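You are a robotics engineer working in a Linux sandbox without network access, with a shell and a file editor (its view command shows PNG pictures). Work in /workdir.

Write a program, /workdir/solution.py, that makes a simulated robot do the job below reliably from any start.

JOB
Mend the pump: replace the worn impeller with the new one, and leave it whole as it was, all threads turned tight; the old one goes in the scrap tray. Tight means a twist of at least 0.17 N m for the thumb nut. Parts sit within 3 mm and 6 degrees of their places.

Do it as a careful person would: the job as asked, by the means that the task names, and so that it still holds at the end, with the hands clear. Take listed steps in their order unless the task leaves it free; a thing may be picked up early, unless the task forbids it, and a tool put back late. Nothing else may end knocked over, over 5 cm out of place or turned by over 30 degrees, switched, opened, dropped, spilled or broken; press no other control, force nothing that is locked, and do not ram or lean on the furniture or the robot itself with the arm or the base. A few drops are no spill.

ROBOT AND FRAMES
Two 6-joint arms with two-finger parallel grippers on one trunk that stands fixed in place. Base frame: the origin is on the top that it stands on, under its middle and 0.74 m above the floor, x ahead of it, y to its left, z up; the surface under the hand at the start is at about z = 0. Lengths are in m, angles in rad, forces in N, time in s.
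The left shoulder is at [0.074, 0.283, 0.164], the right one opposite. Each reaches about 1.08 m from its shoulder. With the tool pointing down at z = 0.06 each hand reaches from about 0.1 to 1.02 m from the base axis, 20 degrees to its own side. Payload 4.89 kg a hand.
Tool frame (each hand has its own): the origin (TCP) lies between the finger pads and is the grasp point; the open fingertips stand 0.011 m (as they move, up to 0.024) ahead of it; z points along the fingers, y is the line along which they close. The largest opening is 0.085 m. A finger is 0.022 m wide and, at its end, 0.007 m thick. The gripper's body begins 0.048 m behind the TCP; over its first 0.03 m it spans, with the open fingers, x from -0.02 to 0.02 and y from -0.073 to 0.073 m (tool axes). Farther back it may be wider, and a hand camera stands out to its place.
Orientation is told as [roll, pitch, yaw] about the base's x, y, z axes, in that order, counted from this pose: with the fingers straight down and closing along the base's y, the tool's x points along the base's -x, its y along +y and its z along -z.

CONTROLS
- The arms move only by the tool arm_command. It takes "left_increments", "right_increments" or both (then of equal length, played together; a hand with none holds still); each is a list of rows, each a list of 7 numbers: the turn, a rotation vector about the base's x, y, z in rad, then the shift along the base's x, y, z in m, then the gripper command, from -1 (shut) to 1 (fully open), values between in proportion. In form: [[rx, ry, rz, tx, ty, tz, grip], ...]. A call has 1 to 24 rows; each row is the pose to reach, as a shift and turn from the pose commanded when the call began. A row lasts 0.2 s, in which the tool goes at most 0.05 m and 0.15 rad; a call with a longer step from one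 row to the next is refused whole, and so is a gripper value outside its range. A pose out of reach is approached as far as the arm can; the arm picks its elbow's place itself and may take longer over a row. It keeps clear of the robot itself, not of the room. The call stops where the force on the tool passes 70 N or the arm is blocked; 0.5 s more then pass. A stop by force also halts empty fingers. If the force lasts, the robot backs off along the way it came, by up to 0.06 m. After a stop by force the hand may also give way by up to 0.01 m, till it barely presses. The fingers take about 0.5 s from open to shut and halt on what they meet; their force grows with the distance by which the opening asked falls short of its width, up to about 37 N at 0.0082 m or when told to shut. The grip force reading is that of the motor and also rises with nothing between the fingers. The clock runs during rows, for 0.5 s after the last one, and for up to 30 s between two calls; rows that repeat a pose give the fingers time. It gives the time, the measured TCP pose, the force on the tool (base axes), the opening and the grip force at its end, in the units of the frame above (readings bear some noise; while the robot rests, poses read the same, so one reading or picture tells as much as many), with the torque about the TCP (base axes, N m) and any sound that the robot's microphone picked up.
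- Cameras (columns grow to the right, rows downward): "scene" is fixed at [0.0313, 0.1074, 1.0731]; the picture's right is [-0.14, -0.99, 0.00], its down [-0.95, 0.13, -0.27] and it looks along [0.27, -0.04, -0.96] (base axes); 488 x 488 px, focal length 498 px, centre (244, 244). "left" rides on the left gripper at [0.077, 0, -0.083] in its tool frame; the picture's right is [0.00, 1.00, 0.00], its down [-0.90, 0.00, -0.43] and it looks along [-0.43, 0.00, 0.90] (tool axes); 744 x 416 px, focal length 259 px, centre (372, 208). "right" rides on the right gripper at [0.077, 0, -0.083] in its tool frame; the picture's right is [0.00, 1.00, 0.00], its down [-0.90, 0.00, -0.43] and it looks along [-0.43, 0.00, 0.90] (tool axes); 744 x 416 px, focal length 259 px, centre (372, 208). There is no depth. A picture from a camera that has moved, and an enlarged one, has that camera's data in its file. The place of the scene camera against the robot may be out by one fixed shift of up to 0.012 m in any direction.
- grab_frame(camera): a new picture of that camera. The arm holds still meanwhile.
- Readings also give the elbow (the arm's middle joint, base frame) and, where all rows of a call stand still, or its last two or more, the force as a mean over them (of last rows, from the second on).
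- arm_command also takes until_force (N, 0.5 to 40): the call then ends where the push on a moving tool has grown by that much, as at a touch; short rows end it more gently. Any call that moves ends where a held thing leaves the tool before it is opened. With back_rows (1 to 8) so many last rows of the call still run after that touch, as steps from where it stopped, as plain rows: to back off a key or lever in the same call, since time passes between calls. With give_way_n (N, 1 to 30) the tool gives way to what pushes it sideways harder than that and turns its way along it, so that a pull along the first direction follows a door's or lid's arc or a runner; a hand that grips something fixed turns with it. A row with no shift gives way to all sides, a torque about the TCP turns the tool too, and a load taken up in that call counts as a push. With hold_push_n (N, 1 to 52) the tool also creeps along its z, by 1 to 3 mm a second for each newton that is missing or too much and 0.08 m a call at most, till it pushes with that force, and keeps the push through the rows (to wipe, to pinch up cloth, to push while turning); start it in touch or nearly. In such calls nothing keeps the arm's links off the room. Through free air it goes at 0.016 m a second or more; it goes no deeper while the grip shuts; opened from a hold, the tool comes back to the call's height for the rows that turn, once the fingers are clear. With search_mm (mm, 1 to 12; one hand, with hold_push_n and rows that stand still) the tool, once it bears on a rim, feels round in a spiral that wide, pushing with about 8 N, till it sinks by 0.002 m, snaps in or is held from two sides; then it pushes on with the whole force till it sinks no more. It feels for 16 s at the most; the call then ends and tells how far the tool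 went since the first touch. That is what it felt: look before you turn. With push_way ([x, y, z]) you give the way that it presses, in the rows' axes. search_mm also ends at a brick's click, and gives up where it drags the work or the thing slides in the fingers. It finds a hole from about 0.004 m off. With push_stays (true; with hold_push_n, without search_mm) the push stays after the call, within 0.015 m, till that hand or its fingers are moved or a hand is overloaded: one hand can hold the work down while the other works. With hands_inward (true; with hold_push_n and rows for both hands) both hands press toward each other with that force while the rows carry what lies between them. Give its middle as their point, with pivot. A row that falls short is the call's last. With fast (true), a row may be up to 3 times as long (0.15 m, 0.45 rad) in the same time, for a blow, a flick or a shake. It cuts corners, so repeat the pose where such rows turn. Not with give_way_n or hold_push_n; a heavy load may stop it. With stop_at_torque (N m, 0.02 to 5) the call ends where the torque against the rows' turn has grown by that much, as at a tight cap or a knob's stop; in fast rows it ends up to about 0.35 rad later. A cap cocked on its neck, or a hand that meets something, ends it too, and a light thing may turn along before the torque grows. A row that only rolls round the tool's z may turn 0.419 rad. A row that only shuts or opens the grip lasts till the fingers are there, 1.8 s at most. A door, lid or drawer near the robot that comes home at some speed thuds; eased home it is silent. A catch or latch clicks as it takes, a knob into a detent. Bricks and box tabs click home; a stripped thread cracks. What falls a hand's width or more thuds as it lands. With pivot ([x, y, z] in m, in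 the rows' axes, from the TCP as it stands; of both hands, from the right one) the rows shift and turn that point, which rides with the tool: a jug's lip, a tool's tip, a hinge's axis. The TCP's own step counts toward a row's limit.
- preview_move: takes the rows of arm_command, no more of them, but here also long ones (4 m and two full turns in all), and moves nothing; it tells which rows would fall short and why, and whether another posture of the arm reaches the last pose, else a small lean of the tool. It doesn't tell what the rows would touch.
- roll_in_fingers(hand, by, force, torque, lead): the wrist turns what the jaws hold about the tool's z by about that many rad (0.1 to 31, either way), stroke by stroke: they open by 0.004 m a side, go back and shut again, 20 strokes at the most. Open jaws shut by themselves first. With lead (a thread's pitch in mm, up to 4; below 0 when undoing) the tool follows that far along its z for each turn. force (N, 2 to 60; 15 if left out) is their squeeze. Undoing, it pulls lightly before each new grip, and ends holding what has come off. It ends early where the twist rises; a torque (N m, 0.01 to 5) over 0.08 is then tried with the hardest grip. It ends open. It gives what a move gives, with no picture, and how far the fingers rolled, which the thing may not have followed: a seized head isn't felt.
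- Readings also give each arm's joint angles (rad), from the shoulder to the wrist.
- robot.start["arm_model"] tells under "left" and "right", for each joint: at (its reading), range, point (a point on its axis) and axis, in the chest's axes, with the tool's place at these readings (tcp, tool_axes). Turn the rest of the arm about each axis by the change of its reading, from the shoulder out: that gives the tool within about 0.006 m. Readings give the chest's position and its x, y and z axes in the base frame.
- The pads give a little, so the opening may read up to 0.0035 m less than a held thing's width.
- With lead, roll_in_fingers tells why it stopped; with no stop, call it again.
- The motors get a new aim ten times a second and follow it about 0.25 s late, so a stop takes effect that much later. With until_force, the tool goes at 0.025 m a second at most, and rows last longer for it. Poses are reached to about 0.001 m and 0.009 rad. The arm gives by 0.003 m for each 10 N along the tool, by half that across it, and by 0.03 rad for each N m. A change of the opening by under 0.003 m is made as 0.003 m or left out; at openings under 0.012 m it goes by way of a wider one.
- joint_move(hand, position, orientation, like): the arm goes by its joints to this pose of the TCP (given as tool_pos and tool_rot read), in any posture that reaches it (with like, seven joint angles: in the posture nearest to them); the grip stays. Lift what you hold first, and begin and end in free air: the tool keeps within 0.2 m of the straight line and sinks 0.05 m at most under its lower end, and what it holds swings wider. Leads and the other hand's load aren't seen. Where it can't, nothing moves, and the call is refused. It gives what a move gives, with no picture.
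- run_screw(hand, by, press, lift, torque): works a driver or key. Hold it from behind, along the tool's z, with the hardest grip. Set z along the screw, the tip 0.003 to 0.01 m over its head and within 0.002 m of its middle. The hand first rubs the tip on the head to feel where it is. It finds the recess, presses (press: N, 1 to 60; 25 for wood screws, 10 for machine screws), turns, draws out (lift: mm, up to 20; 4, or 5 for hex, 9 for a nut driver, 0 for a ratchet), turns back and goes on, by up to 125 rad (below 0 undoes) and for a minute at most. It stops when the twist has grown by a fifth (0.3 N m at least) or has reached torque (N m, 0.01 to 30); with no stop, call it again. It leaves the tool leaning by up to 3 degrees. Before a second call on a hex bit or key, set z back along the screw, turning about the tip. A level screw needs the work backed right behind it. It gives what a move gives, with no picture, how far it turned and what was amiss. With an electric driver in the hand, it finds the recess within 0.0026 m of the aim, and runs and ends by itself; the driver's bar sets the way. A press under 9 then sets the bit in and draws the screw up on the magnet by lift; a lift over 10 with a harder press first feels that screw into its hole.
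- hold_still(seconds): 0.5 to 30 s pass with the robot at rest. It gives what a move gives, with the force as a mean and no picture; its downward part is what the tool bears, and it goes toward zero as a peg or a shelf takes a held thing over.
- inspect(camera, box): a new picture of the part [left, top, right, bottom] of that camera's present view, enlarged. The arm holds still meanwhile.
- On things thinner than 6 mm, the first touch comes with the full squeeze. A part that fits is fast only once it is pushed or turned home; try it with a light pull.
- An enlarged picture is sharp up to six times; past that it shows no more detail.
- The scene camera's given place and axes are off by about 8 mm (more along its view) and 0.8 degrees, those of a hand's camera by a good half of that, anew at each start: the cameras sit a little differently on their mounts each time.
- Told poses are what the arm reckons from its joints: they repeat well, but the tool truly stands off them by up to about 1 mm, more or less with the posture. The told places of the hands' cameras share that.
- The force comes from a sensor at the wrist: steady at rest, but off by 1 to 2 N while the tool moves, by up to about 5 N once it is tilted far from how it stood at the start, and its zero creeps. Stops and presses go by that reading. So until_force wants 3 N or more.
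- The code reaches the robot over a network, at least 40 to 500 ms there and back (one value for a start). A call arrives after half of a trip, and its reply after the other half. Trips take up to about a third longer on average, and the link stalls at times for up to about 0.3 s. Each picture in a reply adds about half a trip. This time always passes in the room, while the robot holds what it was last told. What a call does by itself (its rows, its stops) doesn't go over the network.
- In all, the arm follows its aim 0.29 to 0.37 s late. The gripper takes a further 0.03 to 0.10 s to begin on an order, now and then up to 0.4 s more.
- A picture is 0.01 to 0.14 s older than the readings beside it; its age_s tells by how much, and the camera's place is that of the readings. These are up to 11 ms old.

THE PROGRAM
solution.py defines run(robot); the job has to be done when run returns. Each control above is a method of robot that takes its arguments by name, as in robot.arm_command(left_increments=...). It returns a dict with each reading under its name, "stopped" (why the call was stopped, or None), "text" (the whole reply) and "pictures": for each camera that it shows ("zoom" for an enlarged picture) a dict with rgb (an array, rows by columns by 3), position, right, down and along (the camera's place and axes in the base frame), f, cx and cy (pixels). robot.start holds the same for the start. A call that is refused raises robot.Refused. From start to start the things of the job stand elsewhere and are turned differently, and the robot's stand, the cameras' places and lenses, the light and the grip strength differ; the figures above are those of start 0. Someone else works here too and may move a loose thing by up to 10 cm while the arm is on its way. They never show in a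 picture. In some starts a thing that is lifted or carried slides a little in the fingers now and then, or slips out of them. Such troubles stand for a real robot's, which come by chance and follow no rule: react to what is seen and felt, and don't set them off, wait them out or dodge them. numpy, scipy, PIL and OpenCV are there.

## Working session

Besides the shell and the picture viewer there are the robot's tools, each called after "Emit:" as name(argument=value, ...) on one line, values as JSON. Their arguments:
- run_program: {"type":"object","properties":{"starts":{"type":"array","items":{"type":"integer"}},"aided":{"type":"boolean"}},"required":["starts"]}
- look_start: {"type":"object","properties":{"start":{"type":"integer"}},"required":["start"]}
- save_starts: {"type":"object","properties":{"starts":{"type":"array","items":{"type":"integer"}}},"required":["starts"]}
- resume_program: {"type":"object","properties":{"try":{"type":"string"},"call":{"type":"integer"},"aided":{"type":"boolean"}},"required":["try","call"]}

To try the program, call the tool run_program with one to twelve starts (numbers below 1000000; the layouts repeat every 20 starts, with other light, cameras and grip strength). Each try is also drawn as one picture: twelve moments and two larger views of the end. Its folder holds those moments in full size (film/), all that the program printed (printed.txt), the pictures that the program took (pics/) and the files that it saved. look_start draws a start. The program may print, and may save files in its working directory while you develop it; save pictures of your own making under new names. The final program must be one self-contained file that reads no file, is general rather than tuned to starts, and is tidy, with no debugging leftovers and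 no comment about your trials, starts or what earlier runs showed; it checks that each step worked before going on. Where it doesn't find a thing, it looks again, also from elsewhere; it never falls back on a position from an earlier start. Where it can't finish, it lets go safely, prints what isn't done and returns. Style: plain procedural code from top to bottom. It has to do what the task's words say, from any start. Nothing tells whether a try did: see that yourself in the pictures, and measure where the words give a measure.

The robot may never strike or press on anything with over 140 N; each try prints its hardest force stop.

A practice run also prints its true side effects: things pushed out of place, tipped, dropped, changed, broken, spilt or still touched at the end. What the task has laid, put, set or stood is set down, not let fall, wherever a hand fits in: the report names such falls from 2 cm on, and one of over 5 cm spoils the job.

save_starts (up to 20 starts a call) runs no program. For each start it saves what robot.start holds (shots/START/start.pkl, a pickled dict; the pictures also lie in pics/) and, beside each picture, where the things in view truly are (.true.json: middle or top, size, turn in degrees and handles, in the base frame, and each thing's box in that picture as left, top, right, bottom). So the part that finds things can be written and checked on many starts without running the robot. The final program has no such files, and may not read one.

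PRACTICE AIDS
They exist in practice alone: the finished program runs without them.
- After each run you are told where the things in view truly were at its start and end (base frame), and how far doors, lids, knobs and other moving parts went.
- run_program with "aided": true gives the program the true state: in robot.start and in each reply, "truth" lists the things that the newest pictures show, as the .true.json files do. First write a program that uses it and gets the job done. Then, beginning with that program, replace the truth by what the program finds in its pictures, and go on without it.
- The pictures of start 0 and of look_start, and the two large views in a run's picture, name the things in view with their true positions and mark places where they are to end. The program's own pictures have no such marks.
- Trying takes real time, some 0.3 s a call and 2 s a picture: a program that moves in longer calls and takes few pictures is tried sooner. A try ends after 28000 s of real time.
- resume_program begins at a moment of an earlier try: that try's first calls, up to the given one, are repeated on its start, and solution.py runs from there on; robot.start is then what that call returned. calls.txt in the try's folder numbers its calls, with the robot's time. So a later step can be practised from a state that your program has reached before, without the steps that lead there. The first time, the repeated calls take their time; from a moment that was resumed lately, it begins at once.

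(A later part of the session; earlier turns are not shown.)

Emit:
run_program(starts=[1,2,3,7,8,10,11,15,16,19], aided=true)

```text
start 1: the program ran to its end; ended at 397 s after 298 calls; force stops 0; side effects: none; picture: runs/020_start1/film.png
truly, at the start (base frame, m): roof cooler pump middle [0.22, -0.001, 0.083], turned -98.0 degrees; new impeller middle [0.177, 0.205, 0.017], turned -149.0 degrees; pump cover middle [0.214, -0.001, 0.159], turned -98.0 degrees; thumb nut middle [0.219, 0.035, 0.167], turned -98.0 degrees; thumb nut middle [0.209, -0.036, 0.167], turned -98.0 degrees; pump strainer middle [0.214, -0.001, 0.167], turned -98.0 degrees; scrap top [0.334, -0.204, 0.004], turned -121.0 degrees; pump leaflet middle [0.559, 0.003, 0.133], turned -84.0 degrees
truly, at the end (base frame, m): roof cooler pump middle [0.22, -0.002, 0.083], turned -97.0 degrees; new impeller middle [0.177, 0.205, 0.017], turned -149.0 degrees; pump cover middle [0.214, -0.002, 0.159], turned -97.0 degrees; thumb nut middle [0.218, 0.034, 0.167], turned -97.0 degrees; thumb nut middle [0.25, -0.089, 0.091], turned -23.0 degrees; pump strainer middle [0.36, 0.14, 0.036], turned -98.0 degrees; worn impeller middle [0.214, -0.001, 0.149], turned -97.0 degrees; scrap top [0.334, -0.204, 0.004], turned -121.0 degrees; teapot crown middle [0.1, -0.24, 0.018], turned -84.0 degrees; scrap tray middle [0.334, -0.204, 0.011], turned -121.0 degrees
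  324.2 pinpoint [ 0.2091 -0.037   0.1827] [0. 0.]
 248  337.0 spin 5.202 [ 0.2092 -0.0367  0.1966] (-0.1 -0.3 0.1) -0.02 0.0227 
 252  339.4 locate NUT_FACE 1.867 [ 0.2095 -0.0364  0.1827]
 256  343.3 locate NUT_FACE 1.983 [ 0.2089 -0.0374  0.1827]
 256  343.3 pinpoint [ 0.2092 -0.0369  0.1833] [0. 0.]
 261  352.1 spin 5.198 [ 0.2091 -0.037   0.1977] (-0.5 -0.3 0.1) -0.02 0.0227 
 265  354.5 locate NUT_FACE 1.858 [ 0.2094 -0.0365  0.1833]
 269  358.3 locate NUT_FACE 1.997 [ 0.2088 -0.0379  0.1833]
 269  358.3 pinpoint [ 0.2091 -0.0372  0.1841] [0. 0.]
 274  368.5 spin 5.198 [ 0.2092 -0.0372  0.1992] (0.1 0.1 -0.1) -0.02 0.0227 
 278  370.8 locate NUT_FACE 1.914 [ 0.2093 -0.0364  0.1841]
 282  374.7 locate NUT_FACE 1.959 [ 0.2089 -0.0378  0.1841]
 282  374.7 pinpoint [ 0.2091 -0.0371  0.1849] [0. 0.]
 287  382.8 spin 0.65 [ 0.2091 -0.037   0.1988] (0 0.3 0) -0.01 0.0227 
 288  383.8 try 0 -8.5 0.1988
 290  387.0 spin 0.65 [ 0.2091 -0.037   0.1988] (0.5 -0.2 0.2) -0.02 0.0227 
 291  388.0 try 0.2 -8.4 0.1989
 293  391.2 spin 0.65 [ 0.2091 -0.037   0.1989] (0.8 0.2 0.5) 0.01 0.0227 
 294  392.2 try 0.5 -0.3 0.202
 296  394.8 HELD nut [ 0.   0.  26.8] tilt 0 yaw 28.2 0.0227
 298  394.8 HEARD thud
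 298  394.8 STOPPED stopped in row 4 (left hand): the held thing left the tool; the commanded pose is now the measured one
Traceback (most recent call last):
  File "solution.py", line 1315, in run
    step(*things)
    ~~~~^^^^^^^^^
  File "solution.py", line 1130, in remove_nut
    put_aside(hand, nut)
    ~~~~~~~~~^^^^^^^^^^^
  File "solution.py", line 921, in put_aside
    travel(hand, xy + stand_off(hand) * heading(yaw), yaw)
    ~~~~~~^^^^^^^^^^^^^^^^^^^^^^^^^^^^^^^^^^^^^^^^^^^^^^^^
  File "solution.py", line 208, in travel
    rise(hand, z)
    ~~~~^^^^^^^^^
  File "solution.py", line 204, in rise
    move(hand, upright(position(hand), z, tool_yaw(hand)))
    ~~~~^^^^^^^^^^^^^^^^^^^^^^^^^^^^^^^^^^^^^^^^^^^^^^^^^^
  File "solution.py", line 158, in move
    raise Trouble(stopped)
<run_path>.Trouble: stopped in row 4 (left hand): the held thing left the tool; the commanded pose is now the measured one
Stopped: stopped in row 4 (left hand): the held thing left the tool; the commanded pose is now the measured one. Not done: undo the first nut; undo the second nut; lift off the cover; put the worn impeller in the scrap tray; fit the new impeller; put the cover back; tighten the second nut; tighten the first nut; snap the strainer on; clear the hands.
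END 298 396.9

start 2: the program ran to its end; ended at 268 s after 204 calls; force stops 0; side effects: none; picture: runs/020_start2/film.png
truly, at the start (base frame, m): roof cooler pump middle [0.148, 0.085, 0.083], turned -124.0 degrees; new impeller middle [0.268, 0.343, 0.021], turned 88.0 degrees; pump cover middle [0.142, 0.089, 0.159], turned -124.0 degrees; thumb nut middle [0.163, 0.119, 0.167], turned -124.0 degrees; thumb nut middle [0.122, 0.059, 0.167], turned -124.0 degrees; pump strainer middle [0.142, 0.089, 0.167], turned -124.0 degrees; scrap top [0.348, -0.221, 0.004], turned -89.0 degrees; pump leaflet middle [0.559, 0.145, 0.133], turned -85.0 degrees; scrap tray middle [0.348, -0.221, 0.011], turned -89.0 degrees
truly, at the end (base frame, m): roof cooler pump middle [0.148, 0.085, 0.083], turned -125.0 degrees; new impeller middle [0.268, 0.343, 0.021], turned 88.0 degrees; pump cover middle [0.143, 0.089, 0.159], turned -125.0 degrees; thumb nut middle [0.163, 0.118, 0.167], turned -125.0 degrees; thumb nut middle [0.122, 0.059, 0.167], turned -125.0 degrees; pump strainer middle [0.36, 0.08, 0.036], turned -124.0 degrees; worn impeller middle [0.143, 0.089, 0.149], turned -125.0 degrees; scrap top [0.348, -0.221, 0.004], turned -89.0 degrees; teapot crown middle [0.1, -0.24, 0.018], turned -84.0 degrees; scrap tray middle [0.348, -0.221, 0.011], turned -89.0 degrees; spares board middle [0.287, 0.384, 0.01], turned -98.0 degrees
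te NUT_FACE 1.509 [0.1198 0.0608 0.18  ]
 184  244.3 locate NUT_FACE 1.453 [0.1628 0.1227 0.18  ]
 184  244.3 locate NUT_FACE 1.678 [0.1162 0.055  0.18  ]
 184  244.3 locate NUT_FACE 1.55 [0.16   0.1188 0.18  ]
 184  244.3 locate NUT_FACE 1.679 [0.1161 0.055  0.18  ]
 184  244.3 locate NUT_FACE 1.551 [0.1599 0.1187 0.18  ]
 184  244.3 locate NUT_FACE 1.635 [0.169  0.1218 0.18  ]
 184  244.3 locate NUT_FACE 1.527 [0.1252 0.0582 0.18  ]
 184  244.3 locate NUT_FACE 1.529 [0.1251 0.0581 0.18  ]
 184  244.3 locate NUT_FACE 1.635 [0.1689 0.1218 0.18  ]
 184  244.3 locate NUT_FACE 1.783 [0.1674 0.1186 0.18  ]
 184  244.3 locate NUT_FACE 1.638 [0.1228 0.055  0.18  ]
 184  244.3 locate NUT_FACE 1.639 [0.1228 0.0549 0.18  ]
 184  244.3 locate NUT_FACE 1.784 [0.1674 0.1186 0.18  ]
 188  248.5 locate FLANGE 0.8183 [0.1438 0.0888 0.129 ]
 204  267.4 locate NUT_FACE 1.44 [0.1218 0.0552 0.18  ]
 204  267.4 locate NUT_FACE 0.8174 [0.1648 0.1176 0.18  ]
 204  267.4 locate NUT_FACE 1.637 [0.12   0.0606 0.18  ]
 204  267.4 locate NUT_FACE 1.428 [0.163  0.1226 0.18  ]
 204  267.4 locate NUT_FACE 1.637 [0.12   0.0604 0.18  ]
 204  267.4 locate NUT_FACE 1.428 [0.163  0.1225 0.18  ]
 204  267.4 locate NUT_FACE 1.624 [0.1158 0.055  0.18  ]
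 204  267.4 locate NUT_FACE 1.595 [0.1598 0.1188 0.18  ]
 204  267.4 locate NUT_FACE 1.624 [0.116 0.055 0.18 ]
 204  267.4 locate NUT_FACE 1.593 [0.1598 0.1187 0.18  ]
 204  267.4 locate NUT_FACE 1.652 [0.1688 0.1216 0.18  ]
 204  267.4 locate NUT_FACE 1.53 [0.125 0.058 0.18 ]
 204  267.4 locate NUT_FACE 1.531 [0.1251 0.0579 0.18  ]
 204  267.4 locate NUT_FACE 1.65 [0.1689 0.1216 0.18  ]
 204  267.4 locate NUT_FACE 1.723 [0.1672 0.1186 0.18  ]
 204  267.4 locate NUT_FACE 1.603 [0.123  0.0548 0.18  ]
 204  267.4 locate NUT_FACE 1.604 [0.123  0.0549 0.18  ]
 204  267.4 locate NUT_FACE 1.725 [0.1672 0.1185 0.18  ]
Traceback (most recent call last):
  File "solution.py", line 1315, in run
    step(*things)
    ~~~~^^^^^^^^^
  File "solution.py", line 1283, in calibrate_cameras
    calibrate(hand)
    ~~~~~~~~~^^^^^^
  File "solution.py", line 781, in calibrate
    raise Trouble("the nuts were not found")
<run_path>.Trouble: the nuts were not found
Stopped: the nuts were not found. Not done: measure the pump; undo the first nut; undo the second nut; lift off the cover; put the worn impeller in the scrap tray; fit the new impeller; put the cover back; tighten the second nut; tighten the first nut; snap the strainer on; clear the hands.
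END 204 267.4

start 3: the program ran to its end; ended at 1701 s after 1196 calls; force stops 0; side effects: none; picture: runs/020_start3/film.png
truly, at the start (base frame, m): roof cooler pump middle [0.578, -0.114, 0.083], turned 170.0 degrees; new impeller middle [0.567, -0.377, 0.021], turned -67.0 degrees; pump cover middle [0.579, -0.107, 0.159], turned 170.0 degrees; thumb nut middle [0.614, -0.113, 0.167], turned 170.0 degrees; thumb nut middle [0.543, -0.101, 0.167], turned 170.0 degrees; pump strainer middle [0.579, -0.107, 0.167], turned 170.0 degrees; scrap top [0.513, 0.175, 0.004], turned 110.0 degrees; scrap tray middle [0.513, 0.175, 0.011], turned 110.0 degrees; pump leaflet middle [0.305, -0.125, 0.133], turned 92.0 degrees; teapot crown middle [0.75, 0.19, 0.018], turned 96.0 degrees
truly, at the end (base frame, m): roof cooler pump middle [0.58, -0.114, 0.083], turned 172.0 degrees; new impeller middle [0.58, -0.107, 0.149], turned 105.0 degrees; pump cover middle [0.581, -0.108, 0.159], turned 173.0 degrees; thumb nut middle [0.616, -0.113, 0.167], turned -127.0 degrees; thumb nut middle [0.72, -0.26, 0.013], turned 74.0 degrees; pump strainer middle [0.7, 0.059, 0.036], turned 170.0 degrees; worn impeller middle [0.509, 0.17, 0.016], turned -72.0 degrees; scrap top [0.513, 0.175, 0.004], turned 110.0 degrees; spares board middle [0.572, -0.404, 0.01], turned 109.0 degrees; pump leaflet middle [0.305, -0.125, 0.133], turned 92.0 degrees
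16  ]
1083 1519.9 locate STUD 0.1565 [ 0.5439 -0.1024  0.16  ]
1086 1526.0 locate STUD 0.2007 [ 0.5431 -0.103   0.16  ]
1090 1534.1 locate STUD 0.1804 [ 0.5439 -0.1026  0.16  ]
1094 1541.5 locate STUD 0.1561 [ 0.5435 -0.1026  0.16  ]
1097 1545.5 locate STUD 0.8686 [ 0.5447 -0.1028  0.16  ]
1101 1552.9 locate STUD 0.2011 [ 0.5429 -0.1028  0.16  ]
1106 1562.1 locate BARE_MAT 1 [ 0.7172 -0.2628  0.    ]
1109 1566.4       TRUE thumb nut (0.72 -0.26 0.033) 119 0
1109 1566.4 HELD nut [ 0.3 -0.  26.8] tilt 0 yaw 59.8 0.0227
1110 1569.4 down nut [ 0.72   -0.2598  0.0404]
1119 1578.5       TRUE thumb nut (0.616 -0.113 0.167) -127 0
1119 1578.5       TRUE thumb nut (0.72 -0.26 0.013) 119 0
1119 1578.5 locate NUT_FACE 0.2777 [ 0.7206 -0.2602  0.026 ]
1120 1578.5 locate NUT_FACE 0.1849 [ 0.7206 -0.2598  0.026 ]
1124 1583.6 locate NUT_FACE 1.577 [ 0.7198 -0.2602  0.026 ]
1128 1592.7 locate NUT_FACE 1.008 [ 0.72   -0.2598  0.026 ]
1132 1596.8 locate NUT_FACE 1.792 [ 0.72   -0.2602  0.026 ]
1132 1596.8 pinpoint [ 0.72   -0.26    0.0263] [0. 0.]
1144 1617.0 grip nut [ 0.7202 -0.2591  0.0394] 0.0221
1146 1619.7       TRUE thumb nut (0.72 -0.26 0.038) 119 0
1146 1619.7 HELD nut [ 0.6  0.1 26.8] tilt 0 yaw 15 0.0221
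1150 1624.9 locate FLANGE 0.8695 [ 0.5797 -0.108   0.129 ]
1153 1627.3 cover 0.5445 [ 0.5795 -0.108   0.152 ] 170.1
1157 1634.8 cover 0.311 [ 0.5808 -0.1086  0.152 ] 172.4
1157 1634.8 pinpoint [ 0.5802 -0.1083  0.1526] [170.1406 172.4487]
1157 1634.8 pump [ 0.5802 -0.1083] 171.3
1160 1636.7 locate STUD 0.2194 [ 0.5436 -0.1027  0.16  ]
1164 1644.1 locate STUD 0.452 [ 0.5442 -0.1025  0.16  ]
1167 1648.2 locate STUD 0.1611 [ 0.5442 -0.1021  0.16  ]
1170 1654.3 locate STUD 0.1941 [ 0.5434 -0.1027  0.16  ]
1174 1662.5 locate STUD 0.1704 [ 0.5442 -0.1027  0.16  ]
1178 1670.0 locate STUD 0.1596 [ 0.5434 -0.1025  0.16  ]
1181 1674.1 locate STUD 0.8848 [ 0.5444 -0.1027  0.16  ]
1185 1681.4 locate STUD 0.2212 [ 0.5434 -0.1031  0.16  ]
1190 1690.6 locate BARE_MAT 1 [ 0.7172 -0.2628  0.    ]
1193 1694.9 HELD nut [ 0.2  0.3 24.2] tilt 0 yaw 14.8 0.0221
1194 1698.0 down nut [ 0.7205 -0.2597  0.0375]
Traceback (most recent call last):
  File "solution.py", line 1315, in run
    step(*things)
    ~~~~^^^^^^^^^
  File "solution.py", line 1193, in fit_nut
    raise Trouble("a nut did not take the thread")
<run_path>.Trouble: a nut did not take the thread
Stopped: a nut did not take the thread. Not done: tighten the first nut; snap the strainer on; clear the hands.
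END 1196 1700.8

start 7: the program ran to its end; ended at 1677 s after 1065 calls; force stops 0; side effects: none; picture: runs/020_start7/film.png
truly, at the start (base frame, m): roof cooler pump middle [0.19, 0.012, 0.083], turned -151.0 degrees; new impeller middle [0.195, 0.192, 0.018], turned -96.0 degrees; pump cover middle [0.187, 0.017, 0.159], turned -151.0 degrees; thumb nut middle [0.219, 0.035, 0.167], turned -151.0 degrees; thumb nut middle [0.156, 0.0, 0.167], turned -151.0 degrees; pump strainer middle [0.187, 0.017, 0.167], turned -151.0 degrees; scrap top [0.291, -0.216, 0.004], turned -77.0 degrees; pump leaflet middle [0.576, 0.099, 0.133], turned -88.0 degrees
truly, at the end (base frame, m): roof cooler pump middle [0.192, 0.013, 0.083], turned -150.0 degrees; new impeller middle [0.189, 0.018, 0.149], turned 17.0 degrees; pump cover middle [0.189, 0.018, 0.159], turned -149.0 degrees; thumb nut middle [0.298, -0.01, 0.013], turned 4.0 degrees; thumb nut middle [0.399, -0.099, 0.013], turned -125.0 degrees; pump strainer middle [0.381, 0.099, 0.036], turned -156.0 degrees; worn impeller middle [0.287, -0.213, 0.016], turned 36.0 degrees; scrap top [0.291, -0.216, 0.004], turned -77.0 degrees; pump leaflet middle [0.576, 0.099, 0.133], turned -88.0 degrees; scrap tray middle [0.291, -0.216, 0.011], turned -77.0 degrees
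0223
1025 1599.6 stud [0.2205 0.0373 0.2043]
1026 1603.1 spin -1.733 [0.2204 0.0372 0.2041] (-0.3 0.3 -0.4) 0 0.0223 
1027 1606.6 spin -1.733 [0.2203 0.0371 0.2041] (-0.8 -0.2 -0.6) 0 0.0223 
1028 1610.1 spin -1.733 [0.2204 0.037  0.2034] (-0.9 0.1 -0.7) -0.01 0.0223 
1029 1611.3 try -0.7 -0.3 0.2067
1034 1621.0 locate BARE_MAT 1 [ 0.4572 -0.2428  0.    ]
1037 1626.0       TRUE thumb nut (0.46 -0.24 0.033) -141 0
1037 1626.0 HELD nut [ 0.5  0.1 27.1] tilt 0 yaw 133.1 0.0223
1038 1629.4 down nut [ 0.4603 -0.2397  0.0402]
1047 1641.3       TRUE thumb nut (0.46 -0.24 0.013) -141 0
1047 1641.3       TRUE thumb nut (0.399 -0.099 0.013) -125 0
1047 1641.3 locate NUT_FACE 1.628 [ 0.4595 -0.2405  0.026 ]
1050 1644.8 locate NUT_FACE 1.757 [ 0.4601 -0.2399  0.026 ]
1054 1649.8 locate NUT_FACE 1.836 [ 0.4603 -0.2399  0.026 ]
1054 1649.8 pinpoint [ 0.4602 -0.2399  0.026 ] [0. 0.]
1060 1665.0 grip nut [ 0.4601 -0.2398  0.0401] 0.0223
1062 1667.9       TRUE thumb nut (0.46 -0.24 0.038) -140 0
1062 1667.9 HELD nut [-0.2 -0.4 27.6] tilt 0 yaw -46 0.0223
1065 1671.3 HEARD thud
1065 1671.3 STOPPED stopped in row 21 (right hand): the held thing left the tool; the commanded pose is now the measured one
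Traceback (most recent call last):
  File "solution.py", line 1315, in run
    step(*things)
    ~~~~^^^^^^^^^
  File "solution.py", line 1186, in fit_nut
    if start_thread(hand, nut, side):
       ~~~~~~~~~~~~^^^^^^^^^^^^^^^^^
  File "solution.py", line 1135, in start_thread
    measure_pump(hand, read_cover, COVER_Z, 0.24, neutral_yaw(hand, state.pump.xy) + 1.5)
    ~~~~~~~~~~~~^^^^^^^^^^^^^^^^^^^^^^^^^^^^^^^^^^^^^^^^^^^^^^^^^^^^^^^^^^^^^^^^^^^^^^^^^
  File "solution.py", line 717, in measure_pump
    find_pump(hand, yaw)
    ~~~~~~~~~^^^^^^^^^^^
  File "solution.py", line 705, in find_pump
    found = find(hand, at(before, z), yaw, pattern, 0.075)
  File "solution.py", line 668, in find
    travel(hand, pose[0], look)
    ~~~~~~^^^^^^^^^^^^^^^^^^^^^
  File "solution.py", line 209, in travel
    move(hand, upright(xy, z, yaw))
    ~~~~^^^^^^^^^^^^^^^^^^^^^^^^^^^
  File "solution.py", line 158, in move
    raise Trouble(stopped)
<run_path>.Trouble: stopped in row 21 (right hand): the held thing left the tool; the commanded pose is now the measured one
Stopped: stopped in row 21 (right hand): the held thing left the tool; the commanded pose is now the measured one. Not done: tighten the second nut; tighten the first nut; snap the strainer on; clear the hands.
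END 1065 1676.4

start 8: the program ran to its end; ended at 154 s after 142 calls; force stops 0; side effects: none; picture: runs/020_start8/film.png
truly, at the start (base frame, m): roof cooler pump middle [0.689, -0.036, 0.083], turned 25.0 degrees; new impeller middle [0.523, -0.19, 0.02], turned -61.0 degrees; pump cover middle [0.691, -0.042, 0.159], turned 25.0 degrees; thumb nut middle [0.659, -0.057, 0.167], turned 25.0 degrees; thumb nut middle [0.724, -0.027, 0.167], turned 25.0 degrees; pump strainer middle [0.691, -0.042, 0.167], turned 25.0 degrees; scrap top [0.524, 0.207, 0.004], turned 122.0 degrees; spares board middle [0.553, -0.333, 0.01], turned 96.0 degrees; scrap tray middle [0.524, 0.207, 0.011], turned 122.0 degrees
truly, at the end (base frame, m): roof cooler pump middle [0.689, -0.035, 0.083], turned 25.0 degrees; new impeller middle [0.523, -0.19, 0.02], turned -61.0 degrees; pump cover middle [0.691, -0.041, 0.159], turned 25.0 degrees; thumb nut middle [0.659, -0.055, 0.167], turned 25.0 degrees; thumb nut middle [0.724, -0.026, 0.167], turned 25.0 degrees; pump strainer middle [0.688, -0.036, 0.169], turned 26.0 degrees; scrap top [0.524, 0.207, 0.004], turned 122.0 degrees; scrap tray middle [0.524, 0.207, 0.011], turned 122.0 degrees; teapot crown middle [0.75, 0.29, 0.018], turned 95.0 degrees; spares board middle [0.553, -0.333, 0.01], turned 96.0 degrees; pump leaflet middle [0.277, 0.01, 0.133], turned 93.0 degrees
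85 ]
  58   68.8 plan -0.01795 left ([0.6659 0.016  0.1104] -1.143 [-0.455  -0.2073  0.    ])
  66   82.8 pull 0.2139 -2.4
  67   83.7 pull 0.2139 -8.2
  68   84.6 pull 0.2139 -11.9
  69   85.6 pull 0.214 -17.1
  70   86.5 pull 0.2141 -20.6
  71   87.4 pull 0.2153 -22.4
  72   88.3 pull 0.2163 -24.4
  73   88.3 HEARD pop
  73   89.3 pull 0.2316 0.8
  87  108.9       TRUE pump strainer (0.688 -0.036 0.169) 26 4
  87  108.9 locate STRAINER_RIM 0.7703 [ 0.6886 -0.0333  0.185 ]
 102  118.8 locate STRAINER_RIM 0.7367 [ 0.688  -0.0343  0.185 ]
 102  118.8 locate STRAINER_RIM 0.7044 [ 0.687  -0.0345  0.185 ]
 102  118.8 locate STRAINER_RIM 0.76 [ 0.6872 -0.0335  0.185 ]
 102  118.8 locate STRAINER_RIM 0.775 [ 0.6874 -0.0345  0.185 ]
 102  118.8 mount right 4 0.1753 1.265 [-0.2667  0.6883 -0.042   1.1313 -6.0452 -0.8235]
 102  118.8 spout 0.1883 113
 107  126.7 locate STRAINER_RIM 0.776 [ 0.6876 -0.0331  0.185 ]
 122  136.7       TRUE worn impeller (0.691 -0.04 0.149) 24 0
 122  136.7 locate STRAINER_RIM 0.7445 [ 0.687  -0.0343  0.185 ]
 122  136.7 locate STRAINER_RIM 0.7051 [ 0.6872 -0.0347  0.185 ]
 122  136.7 locate STRAINER_RIM 0.7445 [ 0.6876 -0.0345  0.185 ]
 122  136.7 locate STRAINER_RIM 0.7859 [ 0.6876 -0.0339  0.185 ]
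 122  136.7 mount right 4 0.09145 0.2023 [-0.0259  0.5915  0.1715  0.3794 -1.3765  0.9639]
 122  136.7 spout 0.2011 112
 127  144.2 locate STRAINER_RIM 0.7474 [ 0.6876 -0.0325  0.185 ]
 142  154.0 locate STRAINER_RIM 0.7291 [ 0.6874 -0.0341  0.185 ]
 142  154.0 locate STRAINER_RIM 0.7187 [ 0.6872 -0.0341  0.185 ]
 142  154.0 locate STRAINER_RIM 0.7777 [ 0.6878 -0.0339  0.185 ]
 142  154.0 locate STRAINER_RIM 0.7717 [ 0.6874 -0.0343  0.185 ]
 142  154.0 mount right 4 0.1543 0.4179 [ 0.3456  0.3533  0.0939 -1.9551 -1.7687  1.1549]
 142  154.0 spout 0.1903 112
Traceback (most recent call last):
  File "solution.py", line 1315, in run
    step(*things)
    ~~~~^^^^^^^^^
  File "solution.py", line 1008, in remove_strainer
    inspect_pump(hand)
    ~~~~~~~~~~~~^^^^^^
  File "solution.py", line 758, in inspect_pump
    raise Trouble("the pump's spout was not found")
<run_path>.Trouble: the pump's spout was not found
Stopped: the pump's spout was not found. Not done: take off the strainer; measure the pump; undo the first nut; undo the second nut; lift off the cover; put the worn impeller in the scrap tray; fit the new impeller; put the cover back; tighten the second nut; tighten the first nut; snap the strainer on; clear the hands.
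END 142 154.0

start 10: the program ran to its end; ended at 242 s after 195 calls; force stops 0; side effects: none; picture: runs/020_start10/film.png
truly, at the start (base frame, m): roof cooler pump middle [0.202, 0.043, 0.083], turned -154.0 degrees; new impeller middle [0.184, 0.305, 0.021], turned -68.0 degrees; pump cover middle [0.199, 0.048, 0.159], turned -154.0 degrees; thumb nut middle [0.232, 0.064, 0.167], turned -154.0 degrees; thumb nut middle [0.167, 0.033, 0.167], turned -154.0 degrees; pump strainer middle [0.199, 0.048, 0.167], turned -154.0 degrees; scrap top [0.298, -0.201, 0.004], turned -119.0 degrees; pump leaflet middle [0.559, 0.104, 0.133], turned -87.0 degrees; scrap tray middle [0.298, -0.201, 0.011], turned -119.0 degrees
truly, at the end (base frame, m): roof cooler pump middle [0.202, 0.042, 0.083], turned -155.0 degrees; new impeller middle [0.184, 0.305, 0.021], turned -68.0 degrees; pump cover middle [0.199, 0.048, 0.159], turned -155.0 degrees; thumb nut middle [0.232, 0.063, 0.167], turned -155.0 degrees; thumb nut middle [0.167, 0.032, 0.167], turned -155.0 degrees; pump strainer middle [0.381, 0.119, 0.036], turned -154.0 degrees; worn impeller middle [0.199, 0.048, 0.149], turned -155.0 degrees; scrap top [0.298, -0.201, 0.004], turned -119.0 degrees; scrap tray middle [0.298, -0.201, 0.011], turned -119.0 degrees; teapot crown middle [0.1, -0.24, 0.018], turned -84.0 degrees; spares board middle [0.278, 0.392, 0.01], turned -94.0 degrees; pump leaflet middle [0.559, 0.104, 0.133], turned -87.0 degrees
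.489 [0.2304 0.0636 0.18  ]
 167  212.2 locate NUT_FACE 1.387 [0.1666 0.0336 0.18  ]
 167  212.2 locate NUT_FACE 1.386 [0.1668 0.0337 0.18  ]
 167  212.2 locate NUT_FACE 1.487 [0.2305 0.0635 0.18  ]
 167  212.2 locate NUT_FACE 1.486 [0.1666 0.0336 0.18  ]
 167  212.2 locate NUT_FACE 1.051 [0.231  0.0644 0.18  ]
 167  212.2 locate NUT_FACE 1.485 [0.1668 0.0334 0.18  ]
 167  212.2 locate NUT_FACE 1.051 [0.2311 0.0643 0.18  ]
 171  216.8 locate FLANGE 0.8802 [0.1988 0.0452 0.129 ]
 195  241.5 locate NUT_FACE 1.313 [0.1666 0.032  0.18  ]
 195  241.5 locate NUT_FACE 1.238 [0.2316 0.0624 0.18  ]
 195  241.5 locate NUT_FACE 1.312 [0.1667 0.0319 0.18  ]
 195  241.5 locate NUT_FACE 1.239 [0.2317 0.0622 0.18  ]
 195  241.5 locate NUT_FACE 1.183 [0.1686 0.0328 0.18  ]
 195  241.5 locate NUT_FACE 0.8322 [0.232  0.0638 0.18  ]
 195  241.5 locate NUT_FACE 1.331 [0.2318 0.063  0.18  ]
 195  241.5 locate NUT_FACE 0.7417 [0.1672 0.033  0.18  ]
 195  241.5 locate NUT_FACE 1.353 [0.232  0.0634 0.18  ]
 195  241.5 locate NUT_FACE 0.2513 [0.1688 0.0466 0.18  ]
 195  241.5 locate NUT_FACE 1.471 [0.1676 0.032  0.18  ]
 195  241.5 locate NUT_FACE 1.377 [0.2314 0.0618 0.18  ]
 195  241.5 locate NUT_FACE 1.471 [0.1677 0.032  0.18  ]
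 195  241.5 locate NUT_FACE 1.377 [0.2316 0.0619 0.18  ]
 195  241.5 locate NUT_FACE 1.449 [0.231  0.0632 0.18  ]
 195  241.5 locate NUT_FACE 0.4151 [0.1654 0.0508 0.18  ]
 195  241.5 locate NUT_FACE 1.435 [0.2306 0.0638 0.18  ]
 195  241.5 locate NUT_FACE 1.406 [0.1668 0.0338 0.18  ]
 195  241.5 locate NUT_FACE 1.406 [0.167  0.0339 0.18  ]
 195  241.5 locate NUT_FACE 1.434 [0.2307 0.0639 0.18  ]
 195  241.5 locate NUT_FACE 1.423 [0.167  0.0334 0.18  ]
 195  241.5 locate NUT_FACE 1.001 [0.2312 0.0644 0.18  ]
 195  241.5 locate NUT_FACE 1.422 [0.1669 0.0334 0.18  ]
 195  241.5 locate NUT_FACE 1.001 [0.2314 0.0643 0.18  ]
Traceback (most recent call last):
  File "solution.py", line 1315, in run
    step(*things)
    ~~~~^^^^^^^^^
  File "solution.py", line 1283, in calibrate_cameras
    calibrate(hand)
    ~~~~~~~~~^^^^^^
  File "solution.py", line 781, in calibrate
    raise Trouble("the nuts were not found")
<run_path>.Trouble: the nuts were not found
Stopped: the nuts were not found. Not done: measure the pump; undo the first nut; undo the second nut; lift off the cover; put the worn impeller in the scrap tray; fit the new impeller; put the cover back; tighten the second nut; tighten the first nut; snap the strainer on; clear the hands.
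END 195 241.5

start 11: the program ran to its end; ended at 264 s after 192 calls; force stops 0; side effects: none; picture: runs/020_start11/film.png
truly, at the start (base frame, m): roof cooler pump middle [0.18, -0.088, 0.083], turned 83.0 degrees; new impeller middle [-0.104, -0.227, 0.021], turned -150.0 degrees; pump cover middle [0.186, -0.089, 0.159], turned 83.0 degrees; thumb nut middle [0.182, -0.124, 0.167], turned 83.0 degrees; thumb nut middle [0.191, -0.053, 0.167], turned 83.0 degrees; pump strainer middle [0.186, -0.089, 0.167], turned 83.0 degrees; scrap top [0.156, 0.165, 0.004], turned 33.0 degrees; teapot crown middle [0.382, 0.028, 0.018], turned 51.0 degrees
truly, at the end (base frame, m): roof cooler pump middle [0.18, -0.088, 0.083], turned 83.0 degrees; new impeller middle [-0.104, -0.227, 0.021], turned -150.0 degrees; pump cover middle [0.186, -0.089, 0.159], turned 83.0 degrees; thumb nut middle [0.182, -0.124, 0.167], turned 83.0 degrees; thumb nut middle [0.191, -0.053, 0.167], turned 83.0 degrees; pump strainer middle [0.186, -0.089, 0.167], turned 83.0 degrees; scrap top [0.156, 0.165, 0.004], turned 33.0 degrees; teapot crown middle [0.382, 0.028, 0.018], turned 51.0 degrees; scrap tray middle [0.156, 0.165, 0.011], turned 33.0 degrees
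93  0.185 ]
 119  157.9 mount right 4 0.2237 1.029 [ 1.2522 -1.1004 -0.4667  5.458   4.4075 -4.474 ]
 119  157.9 spout 0.5934 173
 119  157.9 pump [ 0.1863 -0.0891] 83
 122  163.5 locate STRAINER_RIM 0.778 [ 0.1861 -0.0895  0.185 ]
 134  190.3 locate STRAINER_RIM 0.7661 [ 0.1873 -0.0889  0.185 ]
 149  203.3 locate STRAINER_RIM 0.7497 [ 0.1861 -0.0889  0.185 ]
 149  203.3 locate STRAINER_RIM 0.7431 [ 0.1863 -0.0893  0.185 ]
 149  203.3 locate STRAINER_RIM 0.7551 [ 0.1871 -0.0887  0.185 ]
 149  203.3 locate STRAINER_RIM 0.7636 [ 0.1865 -0.0887  0.185 ]
 149  203.3 mount left 4 0.1096 0.3578 [ 1.2522 -0.5192 -1.1742 -1.2293  2.3147  5.9689]
 149  203.3 spout 0.6311 172
 149  203.3 pump [ 0.1865 -0.0889] 82
 153  211.8 locate STRAINER_RIM 0.7337 [ 0.1871 -0.0889  0.185 ]
 159  220.0 preview right hand would fall short: row 6, 7, 8, 9, 10, 11, 12, 14, 15, 16, 17, 18, 19, 20, 21, 22, 23, 24 (row 6: the arm can't take that pose from this posture; short by 0.077
 160  220.0 preview right hand would fall short: row 4, 5, 6, 7, 8, 9, 10, 11, 12, 13, 14, 15, 16, 17, 18, 19, 20, 21, 22, 23, 24 (row 4: the arm would meet the other arm; short by 0.004 m a
 161  220.0 preview right hand would fall short: row 5, 6, 7, 8, 9, 10, 11, 12, 13, 14, 15, 16, 17, 18, 19, 20, 21, 22, 23, 24 (row 5: the arm would meet the other arm; short by 0.08 m and 0
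 170  238.0 locate STRAINER_RIM 0.7601 [ 0.1861 -0.0885  0.185 ]
 185  250.9 locate STRAINER_RIM 0.7374 [ 0.1867 -0.0887  0.185 ]
 185  250.9 locate STRAINER_RIM 0.7661 [ 0.1867 -0.0901  0.185 ]
 185  250.9 locate STRAINER_RIM 0.7748 [ 0.1863 -0.0891  0.185 ]
 185  250.9 locate STRAINER_RIM 0.7599 [ 0.1865 -0.0891  0.185 ]
 185  250.9 mount right 4 0.1672 1.517 [-0.2276 -0.1882  0.6361 -0.5691  0.7915 -1.4236]
 185  250.9 spout 0.6052 173.5
 185  250.9 pump [ 0.1866 -0.0891] 83.5
 188  256.3 locate STRAINER_RIM 0.7807 [ 0.1858 -0.0895  0.185 ]
Traceback (most recent call last):
  File "solution.py", line 1315, in run
    step(*things)
    ~~~~^^^^^^^^^
  File "solution.py", line 1020, in remove_strainer
    raise Trouble("the strainer did not come off")
<run_path>.Trouble: the strainer did not come off
Stopped: the strainer did not come off. Not done: take off the strainer; measure the pump; undo the first nut; undo the second nut; lift off the cover; put the worn impeller in the scrap tray; fit the new impeller; put the cover back; tighten the second nut; tighten the first nut; snap the strainer on; clear the hands.
END 192 264.1

start 15: the program ran to its end; ended at 366 s after 304 calls; force stops 0; side effects: none; picture: runs/020_start15/film.png
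truly, at the start (base frame, m): roof cooler pump middle [0.177, 0.059, 0.083], turned -45.0 degrees; new impeller middle [0.21, 0.294, 0.021], turned -46.0 degrees; pump cover middle [0.173, 0.054, 0.159], turned -45.0 degrees; thumb nut middle [0.147, 0.08, 0.167], turned -45.0 degrees; thumb nut middle [0.198, 0.029, 0.167], turned -45.0 degrees; pump strainer middle [0.173, 0.054, 0.167], turned -45.0 degrees; scrap top [0.312, -0.224, 0.004], turned -119.0 degrees; pump leaflet middle [0.565, 0.079, 0.133], turned -90.0 degrees; scrap tray middle [0.312, -0.224, 0.011], turned -119.0 degrees
truly, at the end (base frame, m): roof cooler pump middle [0.179, 0.058, 0.083], turned -46.0 degrees; new impeller middle [0.21, 0.294, 0.021], turned -46.0 degrees; pump cover middle [0.174, 0.054, 0.159], turned -46.0 degrees; thumb nut middle [0.149, 0.08, 0.167], turned -46.0 degrees; thumb nut middle [0.27, 0.089, 0.015], turned 70.0 degrees; pump strainer middle [0.36, -0.02, 0.036], turned -46.0 degrees; worn impeller middle [0.174, 0.054, 0.149], turned -46.0 degrees; scrap top [0.312, -0.224, 0.004], turned -119.0 degrees
UT_FACE 2.145 [0.1994 0.0293 0.1824]
 239  294.1 pinpoint [0.1992 0.0291 0.1828] [0. 0.]
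 245  303.8 spin 5.196 [0.1996 0.029  0.1981] (0.8 0.8 0.3) -0.01 0.0228 
 249  305.8 locate NUT_FACE 2.192 [0.1992 0.0285 0.1828]
 253  309.3 locate NUT_FACE 2.117 [0.2002 0.0291 0.1828]
 253  309.3 pinpoint [0.1997 0.0288 0.1835] [0. 0.]
 261  321.5 spin 5.2 [0.1998 0.0287 0.1979] (1.2 0.7 0.1) -0.01 0.0228 
 265  323.4 locate NUT_FACE 2.213 [0.1993 0.0284 0.1835]
 269  326.8 locate NUT_FACE 2.108 [0.2001 0.0292 0.1835]
 269  326.8 pinpoint [0.1997 0.0288 0.1842] [0. 0.]
 277  338.2 spin 5.194 [0.2002 0.0286 0.1994] (0.7 -0.4 -0.1) -0.01 0.0228 
 281  340.2 locate NUT_FACE 2.174 [0.1997 0.0282 0.1842]
 285  343.6 locate NUT_FACE 2.045 [0.2005 0.029  0.1842]
 285  343.6 pinpoint [0.2001 0.0286 0.1849] [0. 0.]
 293  353.1 spin 0.65 [0.2003 0.0279 0.1989] (4.5 1 -0.1) -0.02 0.0228 
 294  354.0 try -0.1 -7.4 0.1992
 296  357.3 spin 0.65 [0.2006 0.028  0.199 ] (4.6 -0.4 -0.5) -0.02 0.0228 
 297  358.1 try -0.5 -6.8 0.1992
 299  361.0 spin 0.65 [0.1999 0.0282 0.1996] (1.2 0.7 -0.5) 0 0.0228 
 300  361.9 try -0.5 -0.7 0.2024
 302  364.3 HELD nut [ 0.7  0.2 27.3] tilt 0 yaw -29.1 0.0228
 304  364.3 HEARD thud
 304  364.3 STOPPED stopped in row 4 (right hand): the held thing left the tool; the commanded pose is now the measured one
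Traceback (most recent call last):
  File "solution.py", line 1315, in run
    step(*things)
    ~~~~^^^^^^^^^
  File "solution.py", line 1130, in remove_nut
    put_aside(hand, nut)
    ~~~~~~~~~^^^^^^^^^^^
  File "solution.py", line 921, in put_aside
    travel(hand, xy + stand_off(hand) * heading(yaw), yaw)
    ~~~~~~^^^^^^^^^^^^^^^^^^^^^^^^^^^^^^^^^^^^^^^^^^^^^^^^
  File "solution.py", line 208, in travel
    rise(hand, z)
    ~~~~^^^^^^^^^
  File "solution.py", line 204, in rise
    move(hand, upright(position(hand), z, tool_yaw(hand)))
    ~~~~^^^^^^^^^^^^^^^^^^^^^^^^^^^^^^^^^^^^^^^^^^^^^^^^^^
  File "solution.py", line 158, in move
    raise Trouble(stopped)
<run_path>.Trouble: stopped in row 4 (right hand): the held thing left the tool; the commanded pose is now the measured one
Stopped: stopped in row 4 (right hand): the held thing left the tool; the commanded pose is now the measured one. Not done: undo the first nut; undo the second nut; lift off the cover; put the worn impeller in the scrap tray; fit the new impeller; put the cover back; tighten the second nut; tighten the first nut; snap the strainer on; clear the hands.
END 304 365.9

start 16: the program ran to its end; ended at 437 s after 287 calls; force stops 0; side effects: none; picture: runs/020_start16/film.png
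truly, at the start (base frame, m): roof cooler pump middle [0.328, 0.017, 0.083], turned -101.0 degrees; new impeller middle [0.188, 0.295, 0.021], turned -95.0 degrees; pump cover middle [0.322, 0.019, 0.159], turned -101.0 degrees; thumb nut middle [0.328, 0.054, 0.167], turned -101.0 degrees; thumb nut middle [0.315, -0.017, 0.167], turned -101.0 degrees; pump strainer middle [0.322, 0.019, 0.167], turned -101.0 degrees; scrap top [0.282, -0.165, 0.004], turned -72.0 degrees; pump leaflet middle [0.558, 0.041, 0.133], turned -86.0 degrees; spares board middle [0.304, 0.349, 0.01], turned -96.0 degrees
truly, at the end (base frame, m): roof cooler pump middle [0.329, 0.014, 0.083], turned -98.0 degrees; new impeller middle [0.188, 0.295, 0.021], turned -95.0 degrees; pump cover middle [0.323, 0.015, 0.159], turned -98.0 degrees; thumb nut middle [0.328, 0.05, 0.167], turned -98.0 degrees; thumb nut middle [0.318, -0.021, 0.167], turned -98.0 degrees; pump strainer middle [0.323, 0.015, 0.168], turned -98.0 degrees; scrap top [0.282, -0.165, 0.004], turned -72.0 degrees; pump leaflet middle [0.558, 0.041, 0.133], turned -86.0 degrees; scrap tray middle [0.282, -0.165, 0.011], turned -72.0 degrees; teapot crown middle [0.1, -0.24, 0.018], turned -84.0 degrees; spares board middle [0.304, 0.349, 0.01], turned -96.0 degrees
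lan -0.005975 left ([0.3834 0.0034 0.1097] -3.226 [ 0.4035  0.4463 -0.    ])
 179  266.5 pull 0.2147 -2.4
 180  267.7 pull 0.2147 -8.3
 181  268.8 pull 0.2147 -12
 182  269.8 pull 0.2147 -17.8
 183  270.9 pull 0.2148 -19.6
 184  272.0 pull 0.215 -21.9
 185  273.0 pull 0.2162 -25
 186  274.1 pull 0.2166 -26.2
 187  274.1 HEARD pop
 187  275.4 pull 0.228 -0.4
 203  308.7       TRUE roof cooler pump (0.329 0.014 0.083) -98 0
 203  308.7       TRUE pump cover (0.323 0.015 0.159) -98 0
 203  308.7       TRUE thumb nut (0.328 0.05 0.167) -98 0
 203  308.7       TRUE thumb nut (0.318 -0.021 0.167) -98 0
 203  308.7       TRUE pump strainer (0.323 0.015 0.168) -98 0
 203  308.7 locate STRAINER_RIM 0.7502 [0.324  0.0136 0.185 ]
 218  321.6 locate STRAINER_RIM 0.7443 [0.3232 0.0148 0.185 ]
 218  321.6 locate STRAINER_RIM 0.7493 [0.3236 0.0154 0.185 ]
 218  321.6 locate STRAINER_RIM 0.6979 [0.3222 0.0142 0.185 ]
 218  321.6 locate STRAINER_RIM 0.7339 [0.3226 0.0136 0.185 ]
 218  321.6 mount left 4 0.3037 1.169 [-0.8493 -0.3477  0.1913  0.3245  1.7837 -5.0816]
 218  321.6 spout 0.5756 -8
 218  321.6 pump [0.3228 0.0145] -98
 222  328.8 locate STRAINER_RIM 0.7186 [0.3236 0.0139 0.185 ]
 228  336.9 plan -0.01028 right ([0.3825 0.0018 0.1107] 3.055 [ 0.3786  0.2559 -0.    ])
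 248  376.7 locate STRAINER_RIM 0.7662 [0.3224 0.0139 0.185 ]
 263  389.4 locate STRAINER_RIM 0.7538 [0.3224 0.0137 0.185 ]
 263  389.4 locate STRAINER_RIM 0.6908 [0.3238 0.0139 0.185 ]
 263  389.4 locate STRAINER_RIM 0.7297 [0.3226 0.0149 0.185 ]
 263  389.4 locate STRAINER_RIM 0.7321 [0.3228 0.0145 0.185 ]
 263  389.4 mount right 4 0.1754 0.746 [ 0.2214  0.5158 -0.0268  1.965  -1.4859 -0.6435]
 263  389.4 spout 0.6428 -7.5
 263  389.4 pump [0.3229 0.0142] -97.5
 267  398.5 locate STRAINER_RIM 0.7193 [0.3233 0.0142 0.185 ]
 273  407.0 plan -0.007332 left ([0.3837 0.0105 0.1107] -3.326 [-0.2964  0.3477  0.    ])
Traceback (most recent call last):
  File "solution.py", line 1315, in run
    step(*things)
    ~~~~^^^^^^^^^
  File "solution.py", line 1020, in remove_strainer
    raise Trouble("the strainer did not come off")
<run_path>.Trouble: the strainer did not come off
Stopped: the strainer did not come off. Not done: take off the strainer; measure the pump; undo the first nut; undo the second nut; lift off the cover; put the worn impeller in the scrap tray; fit the new impeller; put the cover back; tighten the second nut; tighten the first nut; snap the strainer on; clear the hands.
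END 287 436.7

start 19: the program ran to its end; ended at 950 s after 753 calls; force stops 0; side effects: none; picture: runs/020_start19/film.png
truly, at the start (base frame, m): roof cooler pump middle [0.288, 0.074, 0.083], turned -98.0 degrees; new impeller middle [0.18, 0.206, 0.017], turned -151.0 degrees; pump cover middle [0.282, 0.075, 0.159], turned -98.0 degrees; thumb nut middle [0.287, 0.111, 0.167], turned -98.0 degrees; thumb nut middle [0.277, 0.039, 0.167], turned -98.0 degrees; pump strainer middle [0.282, 0.075, 0.167], turned -98.0 degrees; scrap top [0.37, -0.198, 0.004], turned -75.0 degrees; pump leaflet middle [0.578, 0.061, 0.133], turned -91.0 degrees; scrap tray middle [0.37, -0.198, 0.011], turned -75.0 degrees
truly, at the end (base frame, m): roof cooler pump middle [0.288, 0.072, 0.083], turned -97.0 degrees; new impeller middle [0.122, 0.195, 0.012], turned -153.0 degrees; pump cover middle [0.6, -0.3, 0.009], turned -97.0 degrees; thumb nut middle [0.38, -0.381, 0.013], turned -71.0 degrees; thumb nut middle [0.5, -0.34, 0.013], turned -69.0 degrees; pump strainer middle [0.181, -0.1, 0.036], turned -99.0 degrees; worn impeller middle [0.369, -0.197, 0.016], turned -101.0 degrees; scrap top [0.37, -0.198, 0.004], turned -75.0 degrees; spares board middle [0.271, 0.372, 0.01], turned -83.0 degrees; teapot crown middle [0.1, -0.24, 0.018], turned -84.0 degrees
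0236] [0. 0.]
 706  898.6 locate IMPELLER_DISC 0.9973 [0.1229 0.1944 0.0036]
 710  902.5 locate IMPELLER_DISC 0.9984 [0.1227 0.1938 0.0036]
 710  902.5 pinpoint [0.1228 0.1941 0.003 ] [0. 0.]
 710  902.5 tilt [0.1229 0.194  0.0236] [0.1228 0.1941 0.003 ] [ 0.0049 -0.0051]
 721  919.6 preview right hand would fall short: row 12, 13, 14, 15, 16, 17, 18 (row 12: the arm would meet the other arm; short by 0.075 m and 0.262 rad; no clear posture reaches the last p
 722  919.6 preview right hand would fall short: row 12, 13, 14, 15, 16, 17, 18 (row 12: the arm would meet the other arm; short by 0.078 m and 0.035 rad; no clear posture reaches the last p
 723  919.6 preview right hand would fall short: row 12, 13, 14, 15, 16, 17, 18 (row 12: the arm would meet the other arm; short by 0.111 m and 0.017 rad; no clear posture reaches the last p
 724  919.6 preview right hand would fall short: row 12, 13, 14, 15, 16, 17, 18 (row 12: the arm would meet the other arm; short by 0.07 m and 0.087 rad; no clear posture reaches the last po
 725  919.6 preview right hand would fall short: row 12, 13, 14, 15, 16, 17, 18 (row 12: the arm would meet the other arm; short by 0.068 m and 0.279 rad; no clear posture reaches the last p
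 726  919.6 preview right hand would fall short: row 12, 13, 14, 15, 16, 17, 18 (row 12: the arm would meet the other arm; short by 0.069 m and 0.14 rad; no clear posture reaches the last po
 731  926.4 locate IMPELLER_DISC 0.8848 [0.1204 0.1901 0.033 ]
 734  929.2 locate HUB_FACE 1.39 [0.119  0.1903 0.033 ]
 738  933.1 locate HUB_FACE 1.485 [0.1262 0.1973 0.033 ]
 738  933.1 pinpoint [0.1227 0.194  0.0236] [0. 0.]
 741  934.6 locate IMPELLER_DISC 0.9974 [0.1231 0.1944 0.0036]
 745  938.8 locate IMPELLER_DISC 0.9979 [0.1227 0.194  0.0036]
 745  938.8 pinpoint [0.1229 0.1942 0.003 ] [0. 0.]
 745  938.8 tilt [0.1227 0.194  0.0236] [0.1229 0.1942 0.003 ] [-0.0099 -0.0101]
Traceback (most recent call last):
  File "solution.py", line 1315, in run
    step(*things)
    ~~~~^^^^^^^^^
  File "solution.py", line 1250, in fit_loose_part
    hand, level = pick_up(part)
                  ~~~~~~~^^^^^^
  File "solution.py", line 882, in pick_up
    raise Trouble("the %s could not be picked up" % part.name)
<run_path>.Trouble: the new impeller could not be picked up
Stopped: the new impeller could not be picked up. Not done: fit the new impeller; put the cover back; tighten the second nut; tighten the first nut; snap the strainer on; clear the hands.
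END 753 949.9
```

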